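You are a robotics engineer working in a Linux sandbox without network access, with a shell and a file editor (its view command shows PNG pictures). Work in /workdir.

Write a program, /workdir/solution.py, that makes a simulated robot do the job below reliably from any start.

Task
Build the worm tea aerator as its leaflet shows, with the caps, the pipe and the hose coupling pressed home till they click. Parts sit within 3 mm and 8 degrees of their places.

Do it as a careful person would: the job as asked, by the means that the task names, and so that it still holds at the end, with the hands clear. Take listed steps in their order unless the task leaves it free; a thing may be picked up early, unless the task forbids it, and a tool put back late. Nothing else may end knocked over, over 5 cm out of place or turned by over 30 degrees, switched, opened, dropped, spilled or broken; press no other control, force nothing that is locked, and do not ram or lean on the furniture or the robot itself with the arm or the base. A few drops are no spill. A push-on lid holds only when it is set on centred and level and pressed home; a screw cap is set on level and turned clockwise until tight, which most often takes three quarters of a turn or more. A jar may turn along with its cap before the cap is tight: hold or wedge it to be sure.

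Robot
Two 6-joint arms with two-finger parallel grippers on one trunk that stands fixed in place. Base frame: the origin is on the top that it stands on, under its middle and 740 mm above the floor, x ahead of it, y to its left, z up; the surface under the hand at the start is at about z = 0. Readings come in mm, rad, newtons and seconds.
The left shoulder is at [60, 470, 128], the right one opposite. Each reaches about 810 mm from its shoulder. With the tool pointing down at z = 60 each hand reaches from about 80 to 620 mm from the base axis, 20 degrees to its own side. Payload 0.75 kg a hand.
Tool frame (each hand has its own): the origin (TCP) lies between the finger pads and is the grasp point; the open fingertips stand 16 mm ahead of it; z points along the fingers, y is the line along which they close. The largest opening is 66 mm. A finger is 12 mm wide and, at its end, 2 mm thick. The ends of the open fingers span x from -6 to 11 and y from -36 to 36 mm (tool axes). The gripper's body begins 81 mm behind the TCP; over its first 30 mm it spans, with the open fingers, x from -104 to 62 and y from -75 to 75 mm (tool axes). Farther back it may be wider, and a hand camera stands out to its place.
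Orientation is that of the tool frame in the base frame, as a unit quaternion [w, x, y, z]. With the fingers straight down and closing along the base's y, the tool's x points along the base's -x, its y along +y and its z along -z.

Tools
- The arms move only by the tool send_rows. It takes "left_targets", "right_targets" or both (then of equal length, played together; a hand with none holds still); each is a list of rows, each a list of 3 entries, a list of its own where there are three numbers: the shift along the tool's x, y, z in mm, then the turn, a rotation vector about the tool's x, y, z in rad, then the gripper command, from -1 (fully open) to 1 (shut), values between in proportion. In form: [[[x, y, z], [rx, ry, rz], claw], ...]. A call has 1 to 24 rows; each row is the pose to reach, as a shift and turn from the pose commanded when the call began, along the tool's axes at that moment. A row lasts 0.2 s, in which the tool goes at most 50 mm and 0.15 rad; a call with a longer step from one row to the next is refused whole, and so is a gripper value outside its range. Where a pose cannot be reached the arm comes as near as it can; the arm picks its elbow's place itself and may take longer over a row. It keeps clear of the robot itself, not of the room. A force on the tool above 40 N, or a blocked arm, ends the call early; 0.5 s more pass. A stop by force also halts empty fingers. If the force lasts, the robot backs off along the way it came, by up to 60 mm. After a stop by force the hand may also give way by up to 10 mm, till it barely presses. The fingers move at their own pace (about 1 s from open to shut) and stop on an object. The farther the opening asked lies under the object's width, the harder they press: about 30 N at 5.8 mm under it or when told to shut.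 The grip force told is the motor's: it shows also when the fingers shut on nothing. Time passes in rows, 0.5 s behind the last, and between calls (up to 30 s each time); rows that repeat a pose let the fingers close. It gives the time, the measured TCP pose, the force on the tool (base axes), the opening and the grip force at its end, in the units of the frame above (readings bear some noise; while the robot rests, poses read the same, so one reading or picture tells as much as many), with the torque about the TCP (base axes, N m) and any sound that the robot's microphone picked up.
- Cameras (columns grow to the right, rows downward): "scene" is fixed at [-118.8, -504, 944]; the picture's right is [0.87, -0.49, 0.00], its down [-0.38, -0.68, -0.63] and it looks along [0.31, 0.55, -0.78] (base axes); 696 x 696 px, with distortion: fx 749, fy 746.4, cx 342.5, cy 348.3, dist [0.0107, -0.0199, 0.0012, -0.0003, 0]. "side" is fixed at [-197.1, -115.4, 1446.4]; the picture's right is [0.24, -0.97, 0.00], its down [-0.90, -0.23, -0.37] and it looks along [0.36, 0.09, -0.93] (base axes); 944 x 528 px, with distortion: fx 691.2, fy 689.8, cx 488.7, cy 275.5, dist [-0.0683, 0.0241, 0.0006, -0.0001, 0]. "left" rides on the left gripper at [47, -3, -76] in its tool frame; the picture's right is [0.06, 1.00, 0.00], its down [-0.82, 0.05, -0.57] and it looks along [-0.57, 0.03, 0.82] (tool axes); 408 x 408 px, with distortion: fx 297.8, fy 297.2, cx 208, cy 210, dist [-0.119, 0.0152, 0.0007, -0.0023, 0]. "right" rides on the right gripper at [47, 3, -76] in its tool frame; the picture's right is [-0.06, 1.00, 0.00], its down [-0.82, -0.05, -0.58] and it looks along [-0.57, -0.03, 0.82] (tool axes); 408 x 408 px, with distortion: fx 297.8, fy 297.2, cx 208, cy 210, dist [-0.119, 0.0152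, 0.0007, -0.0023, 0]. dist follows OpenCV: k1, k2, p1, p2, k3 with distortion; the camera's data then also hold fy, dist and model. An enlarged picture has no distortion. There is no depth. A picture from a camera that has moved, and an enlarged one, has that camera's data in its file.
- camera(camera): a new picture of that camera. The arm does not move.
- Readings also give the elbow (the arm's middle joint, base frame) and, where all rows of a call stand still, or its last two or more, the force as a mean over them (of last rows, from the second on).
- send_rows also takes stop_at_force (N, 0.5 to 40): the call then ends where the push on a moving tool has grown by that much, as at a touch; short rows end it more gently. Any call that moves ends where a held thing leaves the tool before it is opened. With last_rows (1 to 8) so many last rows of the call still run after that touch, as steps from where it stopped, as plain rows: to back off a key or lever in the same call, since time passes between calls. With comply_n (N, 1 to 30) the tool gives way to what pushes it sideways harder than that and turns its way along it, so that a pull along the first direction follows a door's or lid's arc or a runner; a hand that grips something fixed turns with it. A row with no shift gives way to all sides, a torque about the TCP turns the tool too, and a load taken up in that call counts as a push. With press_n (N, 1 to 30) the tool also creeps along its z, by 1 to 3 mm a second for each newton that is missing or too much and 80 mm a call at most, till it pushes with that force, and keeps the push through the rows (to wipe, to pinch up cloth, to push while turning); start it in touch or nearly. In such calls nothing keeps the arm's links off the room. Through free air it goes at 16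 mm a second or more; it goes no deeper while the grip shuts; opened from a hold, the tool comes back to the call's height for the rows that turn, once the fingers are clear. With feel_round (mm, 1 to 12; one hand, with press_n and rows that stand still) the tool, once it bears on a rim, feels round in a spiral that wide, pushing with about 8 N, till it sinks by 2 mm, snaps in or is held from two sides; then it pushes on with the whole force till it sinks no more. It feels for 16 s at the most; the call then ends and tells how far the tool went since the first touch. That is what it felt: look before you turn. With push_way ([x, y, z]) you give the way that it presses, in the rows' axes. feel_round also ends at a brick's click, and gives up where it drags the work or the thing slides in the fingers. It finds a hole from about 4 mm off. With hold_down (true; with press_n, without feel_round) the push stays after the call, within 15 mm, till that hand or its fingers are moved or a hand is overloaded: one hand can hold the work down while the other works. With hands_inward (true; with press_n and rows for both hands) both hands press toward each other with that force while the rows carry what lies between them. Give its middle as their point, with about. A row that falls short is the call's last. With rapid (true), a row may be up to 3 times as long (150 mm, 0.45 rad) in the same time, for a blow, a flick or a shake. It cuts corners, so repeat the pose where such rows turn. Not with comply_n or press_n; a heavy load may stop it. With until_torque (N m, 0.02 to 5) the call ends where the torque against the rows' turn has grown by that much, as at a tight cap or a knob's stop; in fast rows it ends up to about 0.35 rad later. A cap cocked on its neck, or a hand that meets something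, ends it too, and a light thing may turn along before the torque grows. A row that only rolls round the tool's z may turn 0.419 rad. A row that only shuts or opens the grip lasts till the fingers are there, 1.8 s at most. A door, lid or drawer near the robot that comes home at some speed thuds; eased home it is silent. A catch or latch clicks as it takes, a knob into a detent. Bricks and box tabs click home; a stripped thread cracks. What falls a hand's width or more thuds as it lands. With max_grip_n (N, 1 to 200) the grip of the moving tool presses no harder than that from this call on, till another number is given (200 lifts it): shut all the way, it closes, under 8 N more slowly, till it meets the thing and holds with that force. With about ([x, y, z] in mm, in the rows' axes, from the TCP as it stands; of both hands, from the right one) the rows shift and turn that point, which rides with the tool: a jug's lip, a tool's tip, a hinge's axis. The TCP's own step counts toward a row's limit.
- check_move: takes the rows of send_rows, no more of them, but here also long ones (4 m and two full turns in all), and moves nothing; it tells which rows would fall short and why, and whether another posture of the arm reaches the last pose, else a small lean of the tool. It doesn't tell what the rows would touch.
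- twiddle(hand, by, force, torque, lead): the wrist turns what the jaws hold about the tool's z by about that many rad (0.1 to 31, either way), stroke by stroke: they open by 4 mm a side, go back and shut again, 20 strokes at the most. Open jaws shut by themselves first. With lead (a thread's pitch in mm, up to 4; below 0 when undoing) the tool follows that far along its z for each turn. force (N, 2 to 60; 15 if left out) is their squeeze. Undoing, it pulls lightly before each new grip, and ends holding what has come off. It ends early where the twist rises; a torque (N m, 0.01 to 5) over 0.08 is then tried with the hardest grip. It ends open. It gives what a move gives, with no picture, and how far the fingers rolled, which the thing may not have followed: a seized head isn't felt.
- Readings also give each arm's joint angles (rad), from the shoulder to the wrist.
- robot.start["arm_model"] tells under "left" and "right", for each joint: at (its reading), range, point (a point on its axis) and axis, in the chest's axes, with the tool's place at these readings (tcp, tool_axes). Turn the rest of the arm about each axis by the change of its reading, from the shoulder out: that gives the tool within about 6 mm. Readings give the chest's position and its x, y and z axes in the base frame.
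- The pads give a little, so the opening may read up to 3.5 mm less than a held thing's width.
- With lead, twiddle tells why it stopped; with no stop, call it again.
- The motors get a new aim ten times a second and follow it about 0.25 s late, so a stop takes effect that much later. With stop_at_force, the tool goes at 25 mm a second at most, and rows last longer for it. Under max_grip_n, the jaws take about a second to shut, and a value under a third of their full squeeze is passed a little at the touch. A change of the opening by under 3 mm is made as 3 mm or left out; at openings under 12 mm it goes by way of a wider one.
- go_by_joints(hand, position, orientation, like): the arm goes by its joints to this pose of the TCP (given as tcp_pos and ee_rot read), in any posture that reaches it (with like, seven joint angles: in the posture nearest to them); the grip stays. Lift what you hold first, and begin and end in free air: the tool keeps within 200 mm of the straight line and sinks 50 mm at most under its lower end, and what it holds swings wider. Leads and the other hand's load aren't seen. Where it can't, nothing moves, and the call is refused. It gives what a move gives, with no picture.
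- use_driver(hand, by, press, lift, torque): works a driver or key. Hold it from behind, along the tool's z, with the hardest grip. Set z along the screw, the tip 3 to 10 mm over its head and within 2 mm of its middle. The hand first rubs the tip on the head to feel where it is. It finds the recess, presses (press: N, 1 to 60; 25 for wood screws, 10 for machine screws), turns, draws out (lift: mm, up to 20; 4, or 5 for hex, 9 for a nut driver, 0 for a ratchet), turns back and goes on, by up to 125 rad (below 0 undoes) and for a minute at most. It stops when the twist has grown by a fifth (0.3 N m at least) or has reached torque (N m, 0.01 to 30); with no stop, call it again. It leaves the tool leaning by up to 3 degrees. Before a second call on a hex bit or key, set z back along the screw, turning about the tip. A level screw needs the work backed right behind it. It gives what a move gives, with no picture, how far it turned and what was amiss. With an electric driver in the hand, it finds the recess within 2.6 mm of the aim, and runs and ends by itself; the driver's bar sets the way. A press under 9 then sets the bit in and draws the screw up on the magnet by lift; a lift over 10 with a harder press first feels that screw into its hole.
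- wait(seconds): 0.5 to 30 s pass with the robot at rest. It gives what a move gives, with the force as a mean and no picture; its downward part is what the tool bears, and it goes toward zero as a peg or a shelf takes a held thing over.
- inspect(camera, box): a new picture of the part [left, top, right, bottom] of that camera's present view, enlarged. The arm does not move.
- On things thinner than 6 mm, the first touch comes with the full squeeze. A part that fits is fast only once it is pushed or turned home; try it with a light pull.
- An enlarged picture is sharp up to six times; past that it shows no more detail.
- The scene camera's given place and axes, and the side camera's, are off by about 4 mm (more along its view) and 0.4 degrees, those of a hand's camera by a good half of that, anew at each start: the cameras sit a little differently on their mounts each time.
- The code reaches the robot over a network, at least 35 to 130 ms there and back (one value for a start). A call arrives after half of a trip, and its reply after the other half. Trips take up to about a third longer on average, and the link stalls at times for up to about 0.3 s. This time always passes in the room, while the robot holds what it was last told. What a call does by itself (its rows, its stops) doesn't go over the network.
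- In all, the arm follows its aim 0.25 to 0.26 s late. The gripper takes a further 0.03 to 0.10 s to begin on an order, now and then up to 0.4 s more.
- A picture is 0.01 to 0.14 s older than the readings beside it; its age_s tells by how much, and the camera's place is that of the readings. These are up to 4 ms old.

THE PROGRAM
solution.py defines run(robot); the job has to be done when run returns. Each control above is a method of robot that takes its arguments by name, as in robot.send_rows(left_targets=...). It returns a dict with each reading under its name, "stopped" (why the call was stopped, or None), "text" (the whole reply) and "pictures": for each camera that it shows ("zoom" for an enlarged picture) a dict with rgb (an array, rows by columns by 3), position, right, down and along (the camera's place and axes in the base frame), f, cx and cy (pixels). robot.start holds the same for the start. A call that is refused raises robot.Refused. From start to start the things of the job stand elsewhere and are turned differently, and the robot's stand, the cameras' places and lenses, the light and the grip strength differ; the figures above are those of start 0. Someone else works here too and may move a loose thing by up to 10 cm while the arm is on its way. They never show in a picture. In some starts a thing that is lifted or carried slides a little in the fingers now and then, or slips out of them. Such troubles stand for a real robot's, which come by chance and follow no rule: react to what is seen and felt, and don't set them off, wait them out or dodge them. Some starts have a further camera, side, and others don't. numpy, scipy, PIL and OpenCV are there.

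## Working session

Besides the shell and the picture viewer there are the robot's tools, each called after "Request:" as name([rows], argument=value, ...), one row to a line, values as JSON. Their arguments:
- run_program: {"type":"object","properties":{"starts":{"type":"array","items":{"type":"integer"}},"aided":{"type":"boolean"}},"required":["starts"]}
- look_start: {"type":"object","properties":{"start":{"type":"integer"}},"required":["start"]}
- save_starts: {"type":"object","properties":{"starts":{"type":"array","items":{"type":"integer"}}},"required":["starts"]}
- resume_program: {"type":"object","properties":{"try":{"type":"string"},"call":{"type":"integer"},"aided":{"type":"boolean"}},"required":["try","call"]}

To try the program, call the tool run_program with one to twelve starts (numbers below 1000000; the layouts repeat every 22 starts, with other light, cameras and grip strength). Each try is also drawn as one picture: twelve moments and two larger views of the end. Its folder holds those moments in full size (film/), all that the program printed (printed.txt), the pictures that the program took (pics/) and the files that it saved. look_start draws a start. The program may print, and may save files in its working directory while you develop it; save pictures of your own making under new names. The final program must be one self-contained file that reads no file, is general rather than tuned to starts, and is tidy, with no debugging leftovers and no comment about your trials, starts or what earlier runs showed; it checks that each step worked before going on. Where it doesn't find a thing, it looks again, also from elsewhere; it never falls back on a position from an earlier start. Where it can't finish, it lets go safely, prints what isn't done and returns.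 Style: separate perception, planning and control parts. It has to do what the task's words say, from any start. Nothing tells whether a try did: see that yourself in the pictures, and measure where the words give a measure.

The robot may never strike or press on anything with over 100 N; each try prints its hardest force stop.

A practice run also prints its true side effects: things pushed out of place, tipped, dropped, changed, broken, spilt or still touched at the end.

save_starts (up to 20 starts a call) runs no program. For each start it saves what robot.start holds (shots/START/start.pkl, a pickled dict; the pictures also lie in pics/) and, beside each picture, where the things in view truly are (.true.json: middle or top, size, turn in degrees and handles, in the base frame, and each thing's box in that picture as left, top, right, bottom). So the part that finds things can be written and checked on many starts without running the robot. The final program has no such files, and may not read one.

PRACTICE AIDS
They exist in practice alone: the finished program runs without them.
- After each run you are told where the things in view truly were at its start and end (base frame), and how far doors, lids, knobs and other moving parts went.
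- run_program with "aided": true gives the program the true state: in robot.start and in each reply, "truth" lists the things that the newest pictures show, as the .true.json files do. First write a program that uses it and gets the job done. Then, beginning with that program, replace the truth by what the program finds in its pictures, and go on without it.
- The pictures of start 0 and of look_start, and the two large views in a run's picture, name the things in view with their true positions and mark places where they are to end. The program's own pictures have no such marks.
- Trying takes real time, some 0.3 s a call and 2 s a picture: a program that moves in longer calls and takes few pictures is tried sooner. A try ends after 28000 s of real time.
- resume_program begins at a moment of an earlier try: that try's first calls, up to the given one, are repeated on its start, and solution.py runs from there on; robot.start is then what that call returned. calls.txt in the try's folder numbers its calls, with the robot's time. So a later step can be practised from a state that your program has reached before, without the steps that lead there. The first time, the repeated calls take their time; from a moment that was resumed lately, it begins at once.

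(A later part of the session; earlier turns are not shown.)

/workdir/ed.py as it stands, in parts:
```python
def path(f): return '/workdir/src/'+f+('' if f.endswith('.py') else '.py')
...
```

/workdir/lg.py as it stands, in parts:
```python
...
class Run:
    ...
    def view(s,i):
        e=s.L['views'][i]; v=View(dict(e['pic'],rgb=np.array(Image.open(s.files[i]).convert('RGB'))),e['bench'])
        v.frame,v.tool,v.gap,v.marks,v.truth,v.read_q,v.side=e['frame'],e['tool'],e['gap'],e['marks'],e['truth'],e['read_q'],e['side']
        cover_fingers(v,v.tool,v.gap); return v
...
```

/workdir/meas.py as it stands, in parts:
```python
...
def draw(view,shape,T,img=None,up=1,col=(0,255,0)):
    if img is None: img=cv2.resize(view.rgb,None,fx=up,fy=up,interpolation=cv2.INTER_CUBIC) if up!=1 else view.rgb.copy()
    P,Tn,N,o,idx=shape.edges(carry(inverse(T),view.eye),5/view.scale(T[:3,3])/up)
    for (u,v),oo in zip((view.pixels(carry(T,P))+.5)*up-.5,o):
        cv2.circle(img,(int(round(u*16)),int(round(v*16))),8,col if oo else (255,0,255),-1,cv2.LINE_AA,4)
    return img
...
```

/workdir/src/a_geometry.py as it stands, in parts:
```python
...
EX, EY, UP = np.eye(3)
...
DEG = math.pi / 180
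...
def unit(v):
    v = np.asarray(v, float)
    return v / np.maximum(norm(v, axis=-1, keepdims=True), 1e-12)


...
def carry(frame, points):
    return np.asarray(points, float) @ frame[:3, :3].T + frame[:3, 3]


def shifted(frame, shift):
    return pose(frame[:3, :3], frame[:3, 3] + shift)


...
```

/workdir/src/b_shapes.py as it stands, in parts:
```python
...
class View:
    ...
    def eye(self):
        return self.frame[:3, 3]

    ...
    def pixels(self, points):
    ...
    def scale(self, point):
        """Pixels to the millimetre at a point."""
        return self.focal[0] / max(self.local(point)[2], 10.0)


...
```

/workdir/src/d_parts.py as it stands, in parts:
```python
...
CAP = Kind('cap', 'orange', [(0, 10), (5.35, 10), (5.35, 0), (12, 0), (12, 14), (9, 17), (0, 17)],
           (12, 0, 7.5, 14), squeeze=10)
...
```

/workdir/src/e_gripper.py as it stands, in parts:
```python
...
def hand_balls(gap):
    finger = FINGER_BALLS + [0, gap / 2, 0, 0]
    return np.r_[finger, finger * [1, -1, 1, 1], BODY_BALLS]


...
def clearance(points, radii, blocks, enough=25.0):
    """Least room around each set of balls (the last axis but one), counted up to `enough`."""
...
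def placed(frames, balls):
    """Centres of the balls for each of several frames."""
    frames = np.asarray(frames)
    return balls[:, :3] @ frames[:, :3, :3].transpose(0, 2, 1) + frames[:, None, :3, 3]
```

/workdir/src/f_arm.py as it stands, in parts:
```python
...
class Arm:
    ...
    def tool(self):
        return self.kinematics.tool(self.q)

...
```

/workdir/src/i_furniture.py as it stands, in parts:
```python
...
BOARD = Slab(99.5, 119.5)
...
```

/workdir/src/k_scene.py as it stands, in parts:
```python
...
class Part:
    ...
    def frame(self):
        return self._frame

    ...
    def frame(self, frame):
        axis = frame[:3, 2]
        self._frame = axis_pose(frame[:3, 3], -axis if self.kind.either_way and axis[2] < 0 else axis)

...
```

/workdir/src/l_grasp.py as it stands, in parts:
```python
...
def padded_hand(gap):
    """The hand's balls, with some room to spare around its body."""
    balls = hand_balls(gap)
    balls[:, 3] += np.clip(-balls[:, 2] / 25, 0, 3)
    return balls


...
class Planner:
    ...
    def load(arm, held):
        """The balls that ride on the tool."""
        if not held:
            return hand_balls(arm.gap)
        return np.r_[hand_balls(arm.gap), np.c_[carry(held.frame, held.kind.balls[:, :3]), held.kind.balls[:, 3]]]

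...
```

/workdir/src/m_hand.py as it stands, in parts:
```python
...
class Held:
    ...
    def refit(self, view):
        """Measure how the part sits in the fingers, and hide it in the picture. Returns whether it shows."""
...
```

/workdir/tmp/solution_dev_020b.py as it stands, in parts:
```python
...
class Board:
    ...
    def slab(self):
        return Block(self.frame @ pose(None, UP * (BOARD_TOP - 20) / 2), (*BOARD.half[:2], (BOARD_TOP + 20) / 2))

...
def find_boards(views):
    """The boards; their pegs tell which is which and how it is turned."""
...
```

```bash
cd /workdir; cat src/f_arm.py; sed -n 1,5p runs/040_start110/calls.txt | cut -c1-300; grep -n -E "^ *(3[0-9][0-9]|4[0-9][0-9])" runs/040_start110/calls.txt | awk '{print}' | grep -E " (59[0-9]|60[0-9]|61[0-9])(\.[0-9])? " | grep -v check_move | cut -c1-250 | head -20
```

```text
from e_gripper import *  # DEV
from o_trouble import *  # DEV
from devtrace import *  # DEV

# ======================================================================================
# Control: one arm
# ======================================================================================

WRIST_FLEX = 0.5 * DEG                                          # for each N m
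STIFFNESS = np.array([60.0, 240.0, 310.0, 15.0, 100.0, 15.0])    # of the joints' servos, N m a radian


def claw_for(gap):
    return float(np.clip(1 - 2 * gap / WIDE_OPEN, -1, 1))


class Ear:
    """Follows the catches by their sounds: one snaps as it takes, and pops if it lets go again."""

    def __init__(self):
        self.clicked = False            # whether the catch of the part now being fitted holds
        self.undone = 0                 # earlier catches that have let go

    def listen(self, reply):
        for sound in re.findall(r'snap|pop', ' '.join(re.findall(r'heard:.*', reply['text']))):
            self.undone += sound == 'pop' and not self.clicked
            self.clicked = sound == 'snap'


class Arm:
    """One arm: its readings corrected by calibration, moves that allow for joint friction, and its camera."""

    def __init__(self, robot, side, ear):
        self.robot, self.side, self.ear = robot, side, ear
        self.kinematics = Kinematics(robot.start['arm_model'][side], np.array(robot.start['chest position']))
        self.errors = np.zeros(9)            # joint zero offsets, then the flex of shoulder, elbow and wrist
        self.told_mounts, self.greys = [], []
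        self.mount_error, self.mount_score = np.eye(4), 0.6
        self.lag_trim = np.zeros((2, 6))
        self.claw = -1.0
        self.take(robot.start)
        self.commanded = self.read_tool
        self.spare_view = View(robot.start['pictures'][side])
        self.note_mount(self.spare_view)

    # ---- state

    def take(self, reply):
        w, x, y, z = reply[self.side + '_ee_rot']
        self.read_tool = pose(Rotation.from_quat([x, y, z, w]).as_matrix(), reply[self.side + '_tcp_pos'])
        self.joint_readings = [float(angle) for angle in reply[self.side + '_joint angles']]
        self.read_q = self.angles_of(self.read_tool, self.kinematics.from_readings(self.joint_readings))
        self.gap = reply[self.side + '_finger_gap']
        self.squeeze = abs(reply[self.side + '_gripper_force'])
        self.force = np.array(reply[self.side + '_wrist_force'])

    def angles_of(self, tool, q):
        """Joint angles near q that give this tool pose."""
        scale = np.array([1, 1, 1, 100, 100, 100])
        for _ in range(2):
            now, points, axes = self.kinematics.chain(q)
            slopes = np.c_[np.cross(axes, now[:3, 3] - points), axes].T * scale[:, None]
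            q = q + np.linalg.solve(slopes.T @ slopes + 100 * np.eye(6), slopes.T @ (difference(tool, now) * scale))
        return q

    def loads(self, q):
        """Gravity's torque on each joint in N m, from rough link masses."""
        tool, points, axes = self.kinematics.chain(q)
        centres = np.array([points[1] + 0.7 * (points[2] - points[1]), points[2] + 0.4 * (points[3] - points[2]),
                            points[2] + 0.85 * (points[3] - points[2]), *carry(tool, [(0, 0, -155), (-22, 0, -100)])])
        weights = np.triu(np.ones((6, 5)), -1) * [0.8, 0.8, 0.32, 0.4, 0.6] * 9.81e-3
        return (np.cross(axes, weights @ centres - points * weights.sum(1, keepdims=True)) @ -UP)

    def correction(self, q, errors=None):
        """True joint angles less read ones."""
        errors = self.errors if errors is None else errors
        flex = np.r_[0, errors[6:8], np.full(3, WRIST_FLEX + errors[8])]
        return errors[:6] + flex * self.loads(q)

    @property
    def q(self):
        return self.read_q + self.correction(self.read_q)

    @property
    def tool(self):
        return self.kinematics.tool(self.q)

    def holds(self, width):
        return abs(self.gap - width + 1) < 3.2 and self.squeeze > 3

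    # ---- camera

    def note_mount(self, view):
        self.told_mounts.append(difference(inverse(self.read_tool) @ view.told, np.eye(4)))
        self.told_mount = nudged(np.eye(4), np.median(self.told_mounts, axis=0))

    @property
    def mount(self):
        return self.mount_error @ self.told_mount

    def camera_pose(self, read_q, errors=None):
        return self.kinematics.tool(read_q + self.correction(read_q, errors)) @ self.mount

    def look(self, at=None):
        """A picture from the hand; with `at`, enlarged to hold these points."""
        box = None if at is None else self.zoom_box(at)
        if box is None:
            reply = self.robot.camera(camera=self.side)
            picture = reply['pictures'][self.side]
            if len(self.greys) < 8:
                self.greys.append(usual_grey(picture['rgb']))
        else:
            reply = self.robot.inspect(camera=self.side, box=box)
            picture = reply['pictures']['zoom']
        self.ear.listen(reply)
        view = View(picture, np.median(self.greys, axis=0))
        if len(self.told_mounts) < 25:
            self.note_mount(view)
        view.arm, view.gap = self, self.gap
        view.read_q = self.angles_of(view.told @ inverse(self.told_mount), self.read_q)
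        self.place_view(view)
        trace_view(view, reply)  # DEV
        return view

    def place_view(self, view):
        view.frame = self.camera_pose(view.read_q)
        view.tool = view.frame @ inverse(self.mount)
        cover_fingers(view, view.tool, view.gap)
        return view

    def lens(self, tool=None):
        """The camera as it would stand with the tool at this pose."""
        self.spare_view.frame = (self.tool if tool is None else tool) @ self.mount
        return self.spare_view

    def zoom_box(self, points):
        lens = self.lens()
        px = np.clip(lens.pixels(points), 0, [lens.width, lens.height])
        size = max(np.ptp(px, axis=0).max() + 16, lens.width / 6)
        if size > 0.85 * min(lens.width, lens.height):
            return None
        corner = np.clip((px.min(0) + px.max(0) - size) / 2, 0, [lens.width - size, lens.height - size])
        return [int(c) for c in (*corner, *(corner + size))]

    # ---- motion

    def lags(self, q):
        """How far the command leads each joint while it moves up (first row) or down."""
        load = self.loads(q)
        both = np.array([[0.12, 0.12, -0.07, 0.13, 0.12, 0.2], [-0.12, -0.22, -0.85, -0.15, -0.25, -0.2]])
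        both[:, 1] += -0.12 * load[1] + np.array([0.065, -0.065]) * abs(load[1])
        both[:, 2] += np.array([-0.03, -0.12]) * (load[2] - 4.7)
        both[:, 3] -= 0.35 * load[3]
        return both * DEG + self.lag_trim

    def aim(self, q, going):
        """The pose to command for the true joint angles q; `going` is each joint's direction, from -1 to 1."""
        up, down = self.lags(q)
        return self.kinematics.tool(q - self.correction(q) + (up + down) / 2 + going * (up - down) / 2)

    def call(self, name, **arguments):
        try:
            reply = getattr(self.robot, name)(**arguments)
        except self.robot.Refused as refusal:
            raise Trouble(f'{name} refused: {refusal}')
        self.take(reply)
        self.ear.listen(reply)
        trace(self, name, reply)  # DEV
        if 'out of reach' in reply['text']:
            self.commanded = self.read_tool
            raise Bump('the arm fell short')
        if reply['stopped']:
            self.commanded = self.read_tool
            raise (Bump if 'force' in reply['stopped'] or 'block' in reply['stopped'] else Slip)(reply['stopped'])
        return reply

    def targets(self, aims, claw):
        """Commanded poses as the robot's rows."""
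        moves = [inverse(self.commanded) @ aim for aim in aims]
        return {self.side + '_targets': [[move[:3, 3].tolist(), turn_vector(move).tolist(), claw] for move in moves]}

    def allowed(self, postures, gap):
        """Ask the robot how many of these postures in turn it would let the hand reach, so near its own body."""
        over = self.kinematics.raised(postures[0], 120)
        aims = [self.aim(q, np.zeros(6)) for q in (*np.linspace(self.q, over, 10)[1:], *postures)]
        aims = [shifted(aim, 3 * unit((self.kinematics.shoulder - aim[:3, 3]) * [1, 1, 0])) for aim in aims]
        try:
            reply = self.robot.check_move(**self.targets(aims, claw_for(gap)))
        except self.robot.Refused:
            return 0
        note('   check_move', reply['text'][:110])  # DEV
        short = re.search(r'short: row ([\d, ]+)', reply['text'])
        rows = [int(row) - 1 - len(aims) + len(postures) for row in short[1].split(',')] if short else []
        return min((row for row in rows if row >= 0), default=len(postures))

    def send(self, aims):
        """Play commanded poses as rows, adding rows where a step would be too long."""
        rows, last = [], self.commanded
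        for aim in aims:
            step = difference(aim, last)
            count = int(max(norm(step[:3]) / 48, norm(step[3:]) / 0.145)) + 1
            rows += [nudged(last, step * (k + 1) / count) for k in range(count)]
            last = aim
        while rows:
            count = len(rows) if len(rows) <= 24 else min(24, len(rows) - 6)
            self.call('send_rows', **self.targets(rows[:count], self.claw))
            self.commanded, rows = rows[count - 1], rows[count:]
            LOG['calls'][-1]['commanded'] = self.commanded  # DEV

    def pin(self):
        """Command the present pose outright, so that rows count from a known pose again."""
        goal = self.aim(self.q, np.zeros(6))
        x, y, z, w = Rotation.from_matrix(goal[:3, :3]).as_quat().tolist()
        self.call('go_by_joints', hand=self.side, position=goal[:3, 3].tolist(), orientation=[w, x, y, z],
                  like=self.joint_readings)
        self.commanded = goal

    def rise(self, height):
        """Straight up from wherever a stop has left the hand."""
        self.send([shifted(self.commanded, UP * min(h, height)) for h in np.arange(8, height + 24, 8)])
        self.pin()

    def feel_down(self):
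        """Straight down until the hand or its load touches something."""
        aims = [shifted(self.commanded, -UP * depth) for depth in np.linspace(0, self.tool[2, 3], 24)]
        with contextlib.suppress(Bump):
            self.call('send_rows', **self.targets(aims, self.claw), stop_at_force=8)
        self.commanded = self.read_tool

    def follow(self, path, pace=30.0, pause=0, free=True):
        """Pass through true joint angles at `pace` mm a row, then ease the motors into their dead band.

        In `free` air, what each joint then lacks is its lag in this posture, and is allowed for from then on."""
        aims, last, going = [], self.q, np.zeros(6)
        start = last  # DEV
        for q in path:
            step = difference(self.kinematics.tool(q), self.kinematics.tool(last))
            count = int(max(norm(step[:3]), np.abs(q - last).max() * 330, norm(step[3:]) * 280) / pace) + 1
            going = np.clip(going + (q - last) / (0.04 * DEG), -1, 1)
            aims += [self.aim(last + (q - last) * min((k + 1) / count, 1), going) for k in range(count + pause)]
            last = q
        self.send(aims + aims[-1:] * (3 - pause) + [self.aim(last, going * 0.3)])
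        trace_move(self, start, last, going, free)  # DEV
        if free:
            lack = np.clip(last - self.q, -0.5 * DEG, 0.5 * DEG)
            self.lag_trim += 0.4 * lack * np.array([going > 0.9, going < -0.9])
            self.lag_trim = np.clip(self.lag_trim, -0.8 * DEG, 0.8 * DEG)

    def straight(self, tool, spacing=12.0):
        """Joint angles along the straight way to a tool pose."""
        start = self.tool
        step = difference(tool, start)
        count = int(max(norm(step[:3]), 150 * norm(step[3:])) / spacing) + 1
        path = [self.q]
        for k in range(count):
            q = self.kinematics.posture(nudged(start, step * (k + 1) / count), margin=0.02, spare=1.0, bent=0.1)
            if q is None or np.abs(q - path[-1]).max() > 1.0:
                raise Trouble('the straight way leaves the reach')
            path.append(q)
        return path[1:]

    def line(self, tool, pace=13.0, free=True):
        self.follow(self.straight(tool, min(pace * 0.95, 12.0)), pace, free=free)

    def settle(self, tool, point, tolerance, pace=13.0):
        """Bring a point that rides on the tool to its place: within `tolerance` sideways, thrice that in height."""
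        for _ in range(5):
            miss = (carry(self.tool, point) - carry(tool, point)) / [1, 1, 3]
            if norm(miss) < tolerance and norm(difference(self.tool, tool)[3:]) < 0.015:
                return
            self.line(tool, pace)

    def yielding(self, q, point, force):
        """How far the joints give way when the tool's point pushes with a force."""
        tool, points, axes = self.kinematics.chain(q)
        return np.cross(axes, carry(tool, point) - points) @ force / 1000 / STIFFNESS

    def push(self, q, point, forces):
        """Press with one force after another, a row each, at the posture q."""
        self.send([self.aim(q + self.yielding(q, point, force), np.zeros(6)) for force in forces])

    def set_gap(self, gap):
        self.claw = claw_for(gap)
        self.send([self.commanded])
1 0.8 s go_by_joints
2 1.6 s go_by_joints
3 3.4 s send_rows
4 5.5 s send_rows
5 7.5 s send_rows
320:320 595.2 s send_rows
321:321 595.3 s camera
322:322 598.8 s send_rows
323:323 598.9 s camera
324:324 601.5 s send_rows
325:325 604.0 s send_rows
326:326 606.0 s send_rows
327:327 606.9 s go_by_joints
328:328 611.5 s send_rows
329:329 611.6 s camera
```

```bash
cd /workdir; python3 lg.py 040_start110 r98 r99 r100 r102
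```

```text
(no output)
```

View /workdir/tmp/m.png

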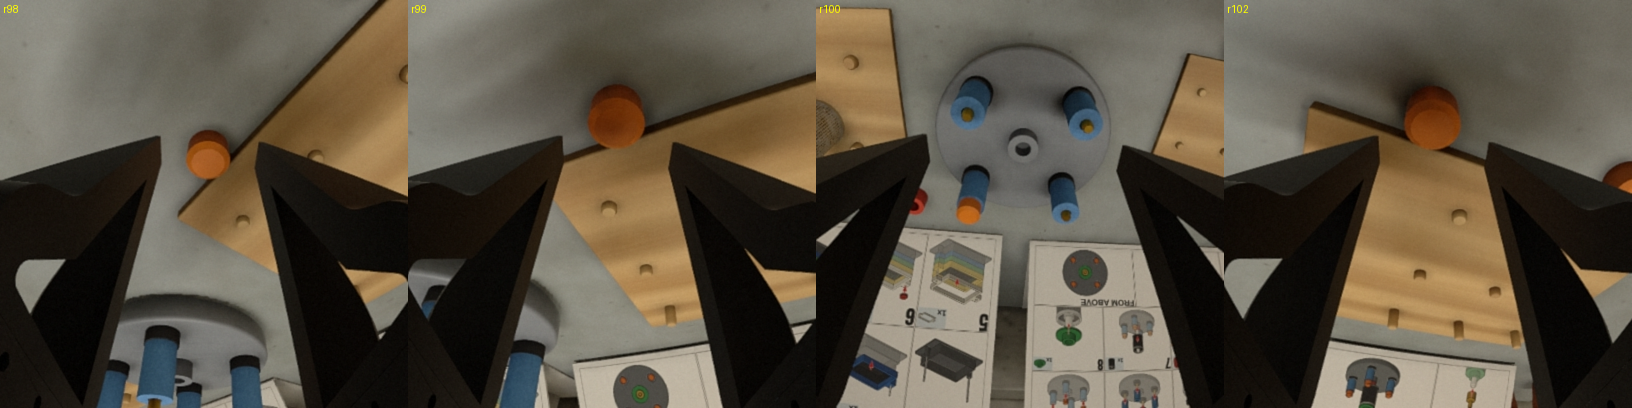

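```bash
cd /workdir; cat > tmp/b110.py <<'E'
import pickle,numpy as np,sys
sys.path.insert(0,'/workdir'); sys.path.insert(0,'/workdir/src')
from lg import *
L=pickle.load(open('runs/040_start110/log.pkl','rb'))
np.set_printoptions(precision=2,suppress=True,linewidth=170)
for c in L['calls']:
    if 592<c['t']<636: print('%.1f'%c['t'],c['side'],'q',c['read_q'],'F',c['force'],'T',c['torque'],'gap',c['gap'],'cmd',c.get('commanded',np.eye(4))[:3,3])
for m in L['moves']:
    if 592<m['t']<636: print('%.1f'%m['t'],'goal',m['goal'],'q',m['q'])
for i in (98,99,100,101,102): print(i,L['views'][i]['tool'][:3].round(2).tolist())
E
PYTHONPATH=. python3 tmp/b110.py
```

```text
Traceback (most recent call last):
  File "/workdir/tmp/b110.py", line 3, in <module>
    from lg import *
  File "/workdir/lg.py", line 2, in <module>
    from meas import *
  File "/workdir/meas.py", line 2, in <module>
    from dv import *
  File "/workdir/dv.py", line 3, in <module>
    import numpy as np, cv2
ModuleNotFoundError: No module named 'cv2'
```

```bash
cd /workdir; python3 tmp/b110.py; cat src/i_furniture.py
```

```text
595.2 left q [-0.98 -0.44  2.51  0.01  0.94  0.  ] F [ 1.2 -4.   0. ] T [ 0.18  0.04 -0.06] gap 32.6 cmd [181.82 290.41  87.64]
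598.8 left q [-1.07 -0.32  2.52  0.15  0.76 -0.7 ] F [ 0.4 -2.2  1.3] T [0.17 0.06 0.  ] gap 36.7 cmd [195.04 264.14  63.51]
601.5 left q [-1.07 -0.23  2.55  0.17  0.64 -0.72] F [-0.4  1.3  1.6] T [-0.02  0.04  0.07] gap 36.7 cmd [198.68 261.96  36.48]
604.0 left q [-1.05 -0.2   2.56  0.18  0.58 -0.73] F [-1.4  1.6  5.5] T [ 0.08 -0.2   0.02] gap 36.9 cmd [0. 0. 0.]
606.0 left q [-1.05 -0.3   2.5   0.14  0.75 -0.68] F [ 0.  -0.4 -6.5] T [-0.19 -0.19 -0.09] gap 36.7 cmd [201.  261.8  63.9]
606.9 left q [-1.05 -0.3   2.5   0.14  0.75 -0.69] F [ 2.7 -2.7  0.8] T [0.23 0.11 0.04] gap 36.7 cmd [0. 0. 0.]
611.5 left q [-1.24  0.31  1.1   0.1   1.67 -1.26] F [ 0.5 -2.4  0.6] T [ 0.15 -0.02  0.07] gap 65.6 cmd [223.69  43.45 256.89]
620.4 left q [-0.99 -0.45  2.52  0.01  0.94 -0.  ] F [-0.2 -1.9  1.1] T [ 0.23  0.05 -0.01] gap 65.6 cmd [181.59 289.97  87.7 ]
625.9 left q [-1.15 -0.23  2.44  0.23  0.88 -1.59] F [-2.2  3.3 -2.2] T [-0.2  -0.15 -0.11] gap 36.7 cmd [195.14 258.31  63.4 ]
628.0 left q [-1.13 -0.15  2.47  0.26  0.77 -1.62] F [ 0.6 -0.9  1.6] T [-0.03  0.09  0.05] gap 36.7 cmd [198.3  260.67  35.25]
631.1 left q [-1.12 -0.11  2.49  0.27  0.71 -1.63] F [-0.4  0.9 -0.3] T [ 0.08 -0.01 -0.03] gap 36.7 cmd [199.88 261.24  21.24]
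632.3 left q [-1.12 -0.11  2.49  0.26  0.71 -1.62] F [-1.4 -0.5  0.3] T [ 0.05  0.   -0.04] gap 23.0 cmd [199.88 261.24  21.24]
635.7 left q [-1.12 -0.21  2.43  0.23  0.87 -1.57] F [ 1.8 -2.8 -2.7] T [ 0.02 -0.05  0.01] gap 23.0 cmd [200.81 260.22  61.35]
595.2 goal [-0.97 -0.44  2.5   0.    0.99 -0.01] q [-0.97 -0.44  2.5  -0.    0.99 -0.01]
598.8 goal [-1.06 -0.31  2.51  0.14  0.81 -0.71] q [-1.05 -0.31  2.51  0.14  0.81 -0.7 ]
601.5 goal [-1.05 -0.22  2.55  0.16  0.68 -0.73] q [-1.05 -0.22  2.54  0.16  0.69 -0.73]
611.5 goal [-1.23  0.31  1.09  0.08  1.71 -1.27] q [-1.23  0.31  1.09  0.08  1.72 -1.27]
620.4 goal [-0.97 -0.44  2.5   0.    0.99 -0.01] q [-0.97 -0.45  2.51 -0.    0.99 -0.01]
625.9 goal [-1.13 -0.22  2.43  0.22  0.93 -1.6 ] q [-1.13 -0.23  2.43  0.22  0.93 -1.6 ]
628.0 goal [-1.11 -0.15  2.47  0.24  0.82 -1.62] q [-1.11 -0.15  2.47  0.24  0.82 -1.62]
631.1 goal [-1.1  -0.11  2.49  0.25  0.76 -1.64] q [-1.1  -0.11  2.48  0.25  0.76 -1.63]
635.7 goal [-1.1  -0.21  2.43  0.22  0.92 -1.58] q [-1.1  -0.21  2.43  0.22  0.92 -1.58]
98 [[-0.57, 0.82, 0.05, 177.82], [0.82, 0.57, -0.07, 298.46], [-0.09, -0.0, -1.0, 83.04]]
99 [[-0.89, 0.42, 0.16, 193.66], [0.42, 0.91, -0.08, 274.47], [-0.17, -0.0, -0.98, 59.05]]
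100 [[-0.99, -0.05, 0.09, 225.69], [-0.05, 1.0, 0.0, 53.35], [-0.09, -0.0, -1.0, 247.87]]
101 [[-0.57, 0.82, 0.05, 176.29], [0.82, 0.57, -0.07, 300.45], [-0.09, 0.0, -1.0, 84.3]]
102 [[-0.93, -0.33, 0.17, 192.3], [-0.33, 0.94, 0.05, 270.74], [-0.17, -0.0, -0.98, 59.74]]
from h_route import *  # DEV

# ======================================================================================
# Perception: what stands on the bench besides the parts
# ======================================================================================

BOARD_TOP = 9.0


class Slab:
    """A flat box with its origin in the middle of its underside; fits like a Shape."""
    paints = ['wood']

    def __init__(self, half_x, half_y):
        self.half = np.array([half_x, half_y, 0.0])

    def edges(self, eye, spacing):
        found = []
        for out in (EX, EY, -EX, -EY):
            along = np.cross(UP, out)
            length = abs(along @ self.half) - 3
            foot = out * self.half + along * np.linspace(-length, length, min(int(length / spacing), 50) + 2)[:, None]
            facing = (eye - out * self.half) @ out > 0.15 * eye[2]
            for z, outline in ((0, True), (BOARD_TOP, False)) if facing else ((BOARD_TOP, True),):
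                found.append(np.c_[foot + UP * z, np.tile(np.r_[along, out, outline], (len(foot), 1))])
        found = np.concatenate(found)
        return found[:, :3], found[:, 3:6], found[:, 6:9], found[:, 9] > 0, np.zeros(len(found), int)


def pegs(*rows):
    return [(x, y, 'wood', [(0, BOARD_TOP), (r, BOARD_TOP), (r, BOARD_TOP + h), (0, BOARD_TOP + h)])
            for x, ys, r, h in rows for y in ys]


BOARD = Slab(99.5, 119.5)
HOLDER, HOLDER_TOP = np.array([60.0, -75.0, 0.0]), 40.0
SMALL_PEGS = Shape(*pegs(*[(x, (-93, -31, 31, 93), 4.5, h) for x, h in ((-65, 6), (0, 6), (66, 14))]))
HOLDER_SOLID = (*HOLDER[:2], 'wood', np.array(ring(9.15, 13.6, HOLDER_TOP - BOARD_TOP)) + [0, BOARD_TOP])
LARGE_PEGS, PIPE_HOLDER = Shape(*pegs((-50, (-80, 0, 80), 6.5, 9), (50, (60,), 6.5, 9)), HOLDER_SOLID), Shape(HOLDER_SOLID)
LEAFLET_SLOPE, LEAFLET_SLANT = 54 * DEG, 300.0


def columns(shape, frame):
    """An obstacle for each solid of an upright shape."""
    return [column(*carry(frame, (x, y, 0))[:2], *profile.max(0), foot=profile[:, 1].min()) for x, y, profile in shape.solids]


class Board:
    """One of the two wooden trays that the kit came on."""

    def __init__(self, frame, pegs):
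        self.frame, self.pegs = frame, pegs

    def covers(self, point, border=0.0):
        return np.all(np.abs(carry(inverse(self.frame), point)[..., :2]) < BOARD.half[:2] + border, axis=-1)

    def slab(self):
        return Block(self.frame @ pose(None, UP * (BOARD_TOP - 20) / 2), (*BOARD.half[:2], (BOARD_TOP + 20) / 2))

    def refit(self, view):
        fit = Fit([view], BOARD, self.frame, spans=(7 * view.scale(self.frame[:3, 3]) ** 0.5, 5, 3, 2),
                  belief=(self.frame, firmness([3, 3, 0.3], [0.001, 0.001, 0.01])))
        if fit.count > 25 and fit.score > 0.4:
            self.frame = levelled(fit.frame)


def levelled(frame):
    return pose(turn(UP * math.atan2(frame[1, 0], frame[0, 0])), frame[:3, 3] * [1, 1, 0])


class Grid:
    """A grid over the bench, as seen from above."""

    def __init__(self, step=2.0, x=(40, 680), y=(-680, 680)):
        self.step = step
        self.x, self.y = np.meshgrid(np.arange(*x, step), np.arange(*y, step), indexing='ij')

    def points(self, z):
        return np.stack([self.x, self.y, np.full(self.x.shape, float(z))], -1)

    def place(self, row, column):
        return np.array([self.x[0, 0] + row * self.step, self.y[0, 0] + column * self.step, 0.0])

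    def mosaic(self, views, layer, z):
        """Mean of a picture layer over the views that show each cell, near and steep views counting most."""
        points, total, weight = self.points(z), 0.0, 1e-6
        for view in views:
            px = view.pixels(points)
            steep = ((view.eye[2] - z) / norm(points - view.eye, axis=-1)) ** 6
            share = view.shows(points) * (sample(view.covered, px) < 0.5) * steep
            total, weight = total + share * sample(layer(view), px), weight + share
        return total / weight, weight > 0.03


def board_guesses(views):
    """Up to two poses at which a board covers wood and has none around it."""
    grid = Grid(step=3.0)
    wood = grid.mosaic(views, lambda view: view.paint('wood'), BOARD_TOP)[0].astype(np.float32)
    around = Grid(3.0, (-180, 181), (-180, 181)).points(0)
    headings, matches = np.arange(0, 180, 2) * DEG, []
    for heading in headings:
        beyond = (np.abs(around @ turn_z(heading)) - BOARD.half)[..., :2].max(-1)
        inside, rim = beyond < 0, (beyond >= 0) & (beyond < 24)
        matches.append(cv2.filter2D(wood, -1, inside / inside.sum() - rim / rim.sum(), borderType=cv2.BORDER_CONSTANT))
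    matches = np.array(matches)
    for _ in range(2):
        index, row, column = np.unravel_index(np.argmax(matches), matches.shape)
        note('   board', matches.max())  # DEV
        if matches.max() > 0.4:
            yield pose(turn_z(headings[index]), grid.place(row, column))
        matches[:, norm(grid.points(0) - grid.place(row, column), axis=-1) < 190] = 0


def find_boards(views):
    """The boards; their pegs tell which is which and how it is turned."""
    boards = []
    for guess in board_guesses(views):
        near = sorted(views, key=lambda view: (not view.shows(guess[:3, 3]), norm(view.eye - guess[:3, 3])))[:5]
        frame = levelled(Fit(near, BOARD, guess, (8, 6, 4, 2.5, 2), (guess, firmness([6, 6, 1], [0.003, 0.003, 0.05]))).frame)
        options = [Board(frame @ pose(turn_z(half)), pegs) for half in (0, math.pi) for pegs in (SMALL_PEGS, LARGE_PEGS)]
        boards.append(max(options, key=lambda board: peg_evidence(near, board)))
    return boards


def peg_evidence(views, board):
    """Mean strength of the colour steps along the pegs' edges, the taller pegs counting more."""
    matches = [m for m in (Edges(view, board.pegs, board.frame, 2.5, spacing=2.0) for view in views) if m.count]
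    return sum(m.merit.sum() for m in matches) / (sum(m.count for m in matches) + 10)


def find_leaflets(views):
    """Frames at the middle of the leaflets' lower edges, where the bench's grey steps up to the paper's white."""
    grid = Grid(x=(300, 700))
    light, seen = grid.mosaic(views, lambda view: np.log(view.tone[..., 2] + 10), 3.0)
    plain = grid.mosaic(views, lambda view: view.paint('grey'), 3.0)[0] * seen
    light, plain = (cv2.blur(layer.astype(np.float32), (3, 4)) for layer in (light, plain))
    rise = np.roll(light, -3, 0) - np.roll(light, 4, 0)
    rise = np.clip(rise, -0.1, 0.2) * np.roll(plain, -3, 0) * np.roll(plain, 4, 0)
    rows, columns = np.indices(rise.shape)
    span, found = int(410 / grid.step), []
    for _ in range(2):
        best = (0.045, None)
        for slope in np.arange(-0.25, 0.25, 0.006):
            slanted = sample(rise, np.stack([columns, rows + slope * (columns - rise.shape[1] / 2)], -1))
            total = cv2.blur(slanted, (span, 1), borderType=cv2.BORDER_CONSTANT)
            row, column = np.unravel_index(np.argmax(total), total.shape)
            if total[row, column] > best[0]:
                best = (total[row, column], (row + slope * (column - rise.shape[1] / 2), column, slope))
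        if best[1]:
            row, column, slope = best[1]
            found.append(pose(turn(-UP * math.atan(slope)), grid.place(row, column)))
            rise[:, max(column - span // 2 - 10, 0):column + span // 2 + 10] = 0
    return found


def leaflet_block(frame):
    face = frame @ pose(turn(EY * (math.pi / 2 - LEAFLET_SLOPE))) @ pose(None, (30, 0, LEAFLET_SLANT / 2))
    return Block(face, (30, 245, LEAFLET_SLANT / 2), margin=4.0)


def find_pots(views):
    """Middles of the patches of earthenware that are too wide to be parts."""
    grid = Grid(step=3.0)
    clay = grid.mosaic(views, lambda view: np.maximum(view.paint('orange'), view.paint('red')), 40.0)[0] > 0.45
    width, found = cv2.distanceTransform(clay.astype(np.uint8), cv2.DIST_L2, 3) * grid.step, []
    while width.max() > 22:
        row, column = np.unravel_index(np.argmax(width), width.shape)
        found.append(grid.place(row, column))
        cv2.circle(width, (int(column), int(row)), int(36 / grid.step), 0, -1)
    return found
```

```bash
cd /workdir; cat src/h_route.py src/e_gripper.py | head -190; grep -n "def floors" -A12 src/k_scene.py; grep -n "class Block" -A45 src/*.py | cut -d- -f3- | head -80
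```

```text
from g_calibrate import *  # DEV

# ======================================================================================
# Planning: ways through free air
# ======================================================================================

# Balls along the upper arm and the forearm: their shares of shoulder, elbow and wrist, and their radii.
LINK_SHARES = np.r_[np.linspace((1, 0, 0), (0, 1, 0), 7)[3:], np.linspace((0, 1, 0), (0, 0, 1), 8)[1:]]
LINK_RADII = np.array([35, 35, 38, 45, 40, 35, 35, 35, 38, 38, 38], float)


def room_along(arm, postures, balls, blocks):
    """Room around the arm and the balls that ride on its tool, for each posture."""
    chains = [arm.kinematics.chain(q) for q in postures]
    hand = placed([tool for tool, _, _ in chains], balls)
    links = LINK_SHARES @ np.array([points[1:4] for _, points, _ in chains])
    return np.minimum(clearance(hand, balls[:, 3], blocks), clearance(links, LINK_RADII, blocks))


def sweep(arm, a, b):
    """About how far the hand travels between two postures."""
    reach = norm((arm.kinematics.tool(a)[:3, 3] + arm.kinematics.tool(b)[:3, 3]) / 2 - arm.kinematics.shoulder)
    return norm((b - a) * [reach + 40, reach, 420, 220, 220, 130])


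def route(arm, goal, balls, blocks, margin):
    """Postures to pass on a clear way to the goal, lowest way first; None if there is no such way."""
    start, kinematics = arm.q, arm.kinematics
    ends = room_along(arm, [start, goal], balls, blocks)
    known = {}

    def clear(a, b):
        key = a.tobytes() + b.tobytes()
        if key not in known:
            postures = np.linspace(a, b, int(sweep(arm, a, b) / 14) + 2)
            needed = [min(margin, ends[0] - 1.5 + 0.1 * sweep(arm, start, q), ends[1] - 1.5 + 0.1 * sweep(arm, q, goal))
                      for q in postures]
            known[key] = np.all(room_along(arm, postures, balls, blocks) >= needed)
        return known[key]

    heights = sorted(itertools.product((0, 35, 70, 120, 180, 260), repeat=2), key=sum)
    for detour in (False, True):
        for first, second in heights:
            way = [start, kinematics.raised(start, first) if first else start,
                   kinematics.raised(goal, second) if second else goal, goal]
            if detour:
                middle = (way[1] + way[2]) / 2
                way.insert(2, np.r_[middle[0], -0.6, 1.7, middle[3:]])
            legs = [(a, b) for a, b in zip(way, way[1:]) if a is not b]
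            if all(clear(a, b) for a, b in sorted(legs, key=lambda leg: sweep(arm, *leg))):
                return [b for _, b in legs]
    return None


def viewing_pose(arm, point, distance, heading, lean, off_axis=0.0):
    """Tool pose from which the camera sees the point, `off_axis` toward the picture's free upper half."""
    axes = tool_axes(heading, lean)
    sight = arm.mount[:3, :3] @ [0, -math.sin(off_axis), math.cos(off_axis)]
    return pose(axes, point - axes @ (arm.mount[:3, 3] + distance * sight))


def bearing(arm, point):
    way = np.asarray(point)[:2] - arm.kinematics.shoulder[:2]
    return math.atan2(way[1], way[0])


def polar(arm, reach, degrees, height, lean):
    """A tool pose given by its reach and bearing from the arm's shoulder, mirrored for the right arm."""
    heading = degrees * DEG * np.sign(arm.kinematics.shoulder[1])
    return pose(tool_axes(heading, lean * DEG), arm.kinematics.shoulder * [1, 1, 0] + reach * level(heading) + UP * height)


def parked(arm):
    return polar(arm, 220, 0, 270, -10)
from d_parts import *  # DEV

# ======================================================================================
# Model of the gripper and of obstacles
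# ======================================================================================

WIDE_OPEN = 66.0


class FingerEdges:
    """The fingers' outline as their camera sees it, in the tool frame; fits like a Shape."""
    paints = ['black']
    lines = (((6, 0, 15.5), (-1.7, 0, 15.6), (0, -1, 0), 6),
             ((-2.5, 0.2, 13.5), (-20, 5.1, -35), (0, -1, 0), 40),
             ((8.4, 3.0, 14), (15.25, 17.5, -20), (0.8, 0.4, 0.4), 25))

    def __init__(self, gap):
        found = []
        for start, end, normal, count in self.lines:
            points = np.linspace(start, end, count + 2)[1:-1] + EY * gap / 2
            half = np.c_[points, np.tile(np.r_[unit(np.subtract(end, start)), normal], (count, 1))]
            found += [half, half * np.tile([1, -1, 1], 3)]
        self.found = np.concatenate(found)

    def edges(self, eye, spacing):
        count = len(self.found)
        return self.found[:, :3], self.found[:, 3:6], self.found[:, 6:], np.ones(count, bool), np.zeros(count, int)


def cover_fingers(view, tool, gap):
    """Mark the pixels that the camera's own fingers hide."""
    blade = [(6, 0, 15.7), (-1.7, 0, 15.7), (8, 2.2, 16), (-1.7, 2.2, 16), (-26, 6.8, -52), (21, 29, -45), (25, 3, -47)]
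    knuckle = [(x, t, z) for x, z in ((10, -47), (26, -46), (32, -54), (32, -64), (0, -70)) for t in (2.5, 30)]
    mask = np.zeros((view.height, view.width), np.uint8)
    for piece, side in itertools.product((blade, knuckle), (1, -1)):
        corners = carry(tool, (np.array(piece) + EY * gap / 2) * [1, side, 1])
        local = view.local(corners)
        hull = corners[cv2.convexHull((local[:, :2] / local[:, 2:]).astype(np.float32), returnPoints=False)[:, 0]]
        border = np.concatenate([np.linspace(a, b, 12) for a, b in zip(hull, np.roll(hull, -1, 0))])
        cv2.fillPoly(mask, [view.pixels(border).round().astype(np.int32)], 1)
    margin = 2 * int(1.5 + 0.35 * view.scale(tool[:3, 3])) + 1
    view.covered = cv2.dilate(mask, np.ones((margin, margin), np.uint8)).astype(np.float32)


def finger_balls():
    """Balls (x, y, z, radius) that fill one finger, y counted from its inner face."""
    balls = []
    for z in (15, 12.5, 9.5, 6, 2, -3, -9, -16, -24, -33, -43, -55, -68):
        back = 16 - z
        radius = min(1.1 + 0.17 * back, 13)
        low, high = max(-2.7 - 0.36 * back, -27) + radius, min(6.8 + 0.33 * back, 32) - radius
        balls += [(x, radius + 0.05 * back, z, radius) for x in np.linspace(low, high, 4)]
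    return np.array(balls)


FINGER_BALLS = finger_balls()
BODY_BALLS = np.array(
    [(x, y, -95, 15) for x in (-12, 12) for y in np.linspace(-62, 62, 8)]                   # rail
    + [(53, 0, -84, 13), (35, 0, -92, 10)]                                                  # camera in use
    + [(x, y, z, 15) for x, z in ((-92, -107), (-72, -115), (-94, -118), (-50, -122)) for y in (-10, 10)]
    + [(0, 0, z, 37) for z in (-130, -160, -195)], float)


def hand_balls(gap):
    finger = FINGER_BALLS + [0, gap / 2, 0, 0]
    return np.r_[finger, finger * [1, -1, 1, 1], BODY_BALLS]


class Block:
    """An obstacle: a box, or with two half sizes a cylinder along the frame's z; `margin` is kept from it."""

    def __init__(self, frame, half, margin=0.0):
        self.back, self.half, self.margin = inverse(frame), np.array(half, float), margin
        self.middle, self.size = frame[:3, 3], norm(half) + margin

    def distance(self, points):
        local = np.abs(carry(self.back, points))
        if len(self.half) == 2:
            local = np.stack([np.hypot(local[..., 0], local[..., 1]), local[..., 2]], -1)
        beyond = local - self.half
        return norm(np.maximum(beyond, 0), axis=-1) + np.minimum(beyond.max(-1), 0) - self.margin


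def column(x, y, radius, top, margin=0.0, foot=0.0):
    return Block(pose(None, (x, y, (foot + top) / 2)), (radius, (top - foot) / 2), margin)


def clearance(points, radii, blocks, enough=25.0):
    """Least room around each set of balls (the last axis but one), counted up to `enough`."""
    radii = np.broadcast_to(radii, points.shape[:-1])
    least = np.full(radii.shape, enough)
    low, high = points.reshape(-1, 3).min(0), points.reshape(-1, 3).max(0)
    middles, sizes = np.array([block.middle for block in blocks]), np.array([block.size for block in blocks])
    within = norm(np.clip(middles, low, high) - middles, axis=1) < sizes + radii.max() + enough
    for block in itertools.compress(blocks, within):
        near = ((points - block.middle) ** 2).sum(-1) < (block.size + radii + enough) ** 2
        if near.any():
            least[near] = np.minimum(least[near], block.distance(points[near]) - radii[near])
    return least.min(-1)


def placed(frames, balls):
    """Centres of the balls for each of several frames."""
    frames = np.asarray(frames)
    return balls[:, :3] @ frames[:, :3, :3].transpose(0, 2, 1) + frames[:, None, :3, 3]
79:    def floors(self):
80-        """What parts can rest on, as obstacles."""
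81-        return ([Block(pose(None, -100 * UP), (2000, 2000, 100)), column(*self.base[:2, 3], DECK_RADIUS, DECK)]
82-                + [board.slab() for board in self.boards])
83-
84-    def things(self, without=None):
85-        """All other obstacles, but for a part or a filled seat."""
86-        found = ROBOT_BODY + [leaflet_block(leaflet) for leaflet in self.leaflets]
87-        found += [column(*pot[:2], 44, 70) for pot in self.pots]
88-        for shape, frame in [self.assembly(without)] + [(board.pegs, board.frame) for board in self.boards]:
89-            found += columns(shape, frame)
90-        for part in self.loose:
91-            if part is not without:
src/e_gripper.py:69:class Block:
    """An obstacle: a box, or with two half sizes a cylinder along the frame's z; `margin` is kept from it."""

    def __init__(self, frame, half, margin=0.0):
        self.back, self.half, self.margin = inverse(frame), np.array(half, float), margin
        self.middle, self.size = frame[:3, 3], norm(half) + margin

    def distance(self, points):
        local = np.abs(carry(self.back, points))
        if len(self.half) == 2:
            local = np.stack([np.hypot(local[..., 0], local[..., 1]), local[..., 2]], -1)
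        beyond = local - self.half
        return norm(np.maximum(beyond, 0), axis=-1) + np.minimum(beyond.max(-1), 0) - self.margin


def column(x, y, radius, top, margin=0.0, foot=0.0):
    return Block(pose(None, (x, y, (foot + top) / 2)), (radius, (top - foot) / 2), margin)


def clearance(points, radii, blocks, enough=25.0):
    """Least room around each set of balls (the last axis but one), counted up to `enough`."""
    radii = np.broadcast_to(radii, points.shape[:-1])
    least = np.full(radii.shape, enough)
    low, high = points.reshape(-1, 3).min(0), points.reshape(-1, 3).max(0)
    middles, sizes = np.array([block.middle for block in blocks]), np.array([block.size for block in blocks])
    within = norm(np.clip(middles, low, high) - middles, axis=1) < sizes + radii.max() + enough
    for block in itertools.compress(blocks, within):
        near = ((points - block.middle) ** 2).sum(-1) < (block.size + radii + enough) ** 2
        if near.any():
            least[near] = np.minimum(least[near], block.distance(points[near]) - radii[near])
    return least.min(-1)


def placed(frames, balls):
    """Centres of the balls for each of several frames."""
    frames = np.asarray(frames)
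    return balls[:, :3] @ frames[:, :3, :3].transpose(0, 2, 1) + frames[:, None, :3, 3]
```

```bash
cd /workdir; cat > tmp/b110b.py <<'E'
import pickle,numpy as np,sys
sys.path.insert(0,'/workdir'); sys.path.insert(0,'/workdir/src')
from lg import *
R=Run('040_start110')
np.set_printoptions(precision=2,suppress=True,linewidth=170)
out=[]
for i,dz in ((99,None),(102,None)):
    v=R.view(i); 
    back=unit(0.25*UP-v.tool[:3,2]); tool=shifted(v.tool,-back*CAP.stand_off)
    print(CAP.stand_off,tool[:3,3])
    im=cv2.resize(v.rgb,None,fx=3,fy=3,interpolation=cv2.INTER_CUBIC)
    balls=hand_balls(v.gap); P=carry(tool,balls[:,:3])
    for p,r in zip(P,balls[:,3]):
        if p[2]-r<9.5:
            q=p.copy(); q[2]=9
            px=v.pixels(q[None])[0]*3+1
            rr=math.sqrt(max(r*r-max(p[2]-9,0)**2,0.01))*v.scale(q)*3
            cv2.circle(im,tuple(px.round().astype(int).tolist()),int(rr),(0,255,0),1)
    out.append(im[150:600,350:1000])
Image.fromarray(np.hstack(out)).save('tmp/m2.png')
E
python3 tmp/b110b.py
```

```text
42.0 [198.93 271.93  17.46]
42.0 [197.87 272.59  18.16]
```

View /workdir/tmp/m2.png

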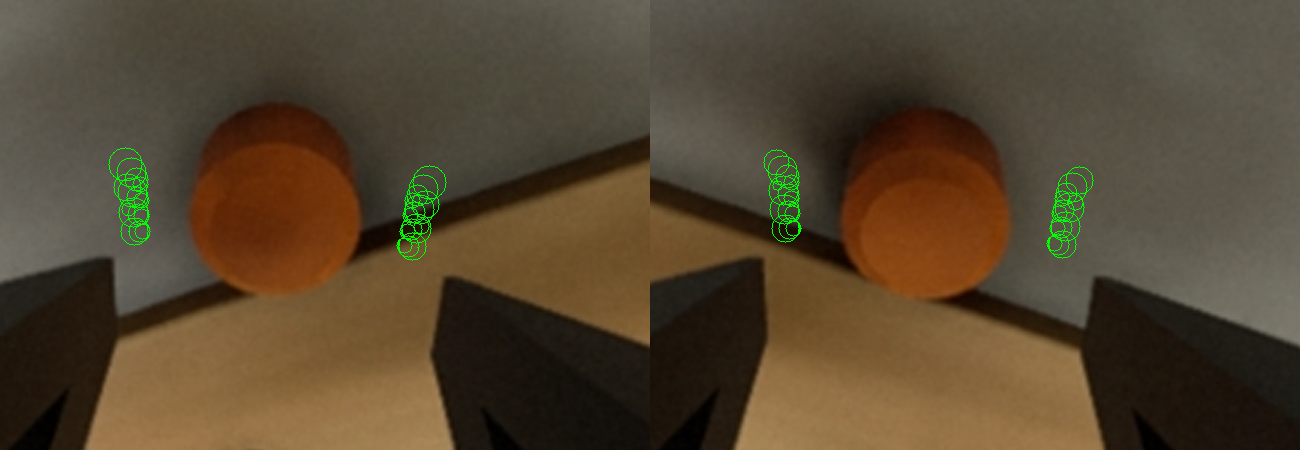

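```bash
cd /workdir; sed -n 1,78p src/k_scene.py; cat > tmp/b110c.py <<'E'
import pickle,numpy as np,sys
sys.path.insert(0,'/workdir'); sys.path.insert(0,'/workdir/src')
from lg import *
R=Run('040_start110')
np.set_printoptions(precision=2,suppress=True,linewidth=170)
vs=[R.view(i) for i,e in enumerate(R.L['views']) if e['t']<95 and i<26]
print(len(vs))
bs=find_boards(vs)
for b in bs: print(b.frame[:3,3],math.atan2(b.frame[1,0],b.frame[0,0])/DEG)
b=max(bs,key=lambda b:b.frame[1,3])
out=[]
for i in (98,99,101,102):
    v=R.view(i); b.refit(v); print(i,b.frame[:3,3],math.atan2(b.frame[1,0],b.frame[0,0])/DEG)
    back=unit(0.25*UP-v.tool[:3,2]); tool=shifted(v.tool,-back*CAP.stand_off)
    balls=padded_hand(v.gap)
    print('  room',clearance(placed([tool],balls),balls[:,3],[b.slab()]))
    im=cv2.resize(v.rgb,None,fx=2,fy=2,interpolation=cv2.INTER_CUBIC); draw(v,BOARD,b.frame,im,2); out.append(im)
Image.fromarray(np.hstack(out[:2])).save('tmp/m2.png')
E
python3 tmp/b110c.py
```

```text
from j_spot import *  # DEV

# ======================================================================================
# Perception: all that is known of the bench
# ======================================================================================

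SEARCH_ORDER = (BASKET, STONE, COUPLING, COLLAR, LID, CAP, GASKET)      # tall parts hide low ones
LEAST_MERIT = {BASKET: 0.85, COUPLING: 0.85}
POT = Shape((0, 0, 'orange', [(0, 0), (28, 0), (38, 60), (0, 60)]))
ARM_FOOT = ((0, 106, 55), (0.9, 109, 45), (-0.9, 109, 45), (math.pi / 2, 100, 40))      # an octagon, as four boxes
ROBOT_BODY = [column(0, 0, 55, 700, margin=6)] + [column(60, y, 78, 150, margin=6) for y in (-470, 470)] + [
    Block(pose(turn_z(heading), (60, y, 42)), (length, width, 43), margin=4)
    for y in (-470, 470) for heading, length, width in ARM_FOOT]


def footprint(view, shape, frame):
    return cv2.dilate(silhouette(view, shape, frame), np.ones((5, 5), np.uint8)) > 0


def resized(mask, view):
    return cv2.resize(mask.astype(np.uint8), (view.width, view.height), interpolation=cv2.INTER_NEAREST) > 0


class Part:
    def __init__(self, kind, frame, sharpness=0.0):
        self.kind, self.sharpness = kind, sharpness
        self.frame = self.last_seen = frame
        self.sightings, self.merit, self.failures, self.tried_grasps = [], 0.0, 0, []
        self.slack = 0.0                # by how much a grasp may fall short of the usual room around the fingers

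    @property
    def frame(self):
        return self._frame

    @frame.setter
    def frame(self, frame):
        axis = frame[:3, 2]
        self._frame = axis_pose(frame[:3, 3], -axis if self.kind.either_way and axis[2] < 0 else axis)

    @property
    def middle(self):
        return self.frame[:3, 3]

    @property
    def axis(self):
        return self.frame[:3, 2]

    def blocks(self):
        if self.kind is LID:
            return [Block(self.frame @ pose(None, -7.5 * UP), (LID.radius, 2.5)), Block(self.frame, (LID.width / 2, LID.half))]
        return [Block(self.frame, (self.kind.radius, self.kind.half))]


class Scene:
    def __init__(self):
        self.base = None
        self.base_checks = 0            # wide looks in a row that have found it in its place after a doubt
        self.boards, self.leaflets, self.pots = [], [], []
        self.loose = []
        self.built, self.base_shape = [], base_shape([])

    def set_built(self, seat, filled=True):
        self.built = [other for other in self.built if other is not seat] + [seat] * filled
        self.base_shape, self.base_checks = base_shape(self.built), 0

    def parts(self, kind):
        return [part for part in self.loose if part.kind is kind]

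    def forget(self, part):
        self.loose = [other for other in self.loose if other is not part]

    def take_away(self, part):
        """Forget a part that is in the hand, and whatever else was believed to be in its place."""
        self.loose = [other for other in self.loose if min(block.distance(other.middle) for block in part.blocks()) > 0]

    def furnish(self, views):
        self.boards, self.leaflets, self.pots = find_boards(views), find_leaflets(views), find_pots(views)

26
[ 297.6  -202.03    0.  ] 0.0041090658030591126
[325.69 331.76   0.  ] -0.5465492363619906
98 [325.69 331.76   0.  ] -0.5465492363619906
  room [25.]
99 [325.69 331.76   0.  ] -0.5465492363619906
  room [11.14]
101 [325.69 331.76   0.  ] -0.5465492363619906
  room [24.8]
102 [325.69 331.76   0.  ] -0.5465492363619906
  room [13.78]
```

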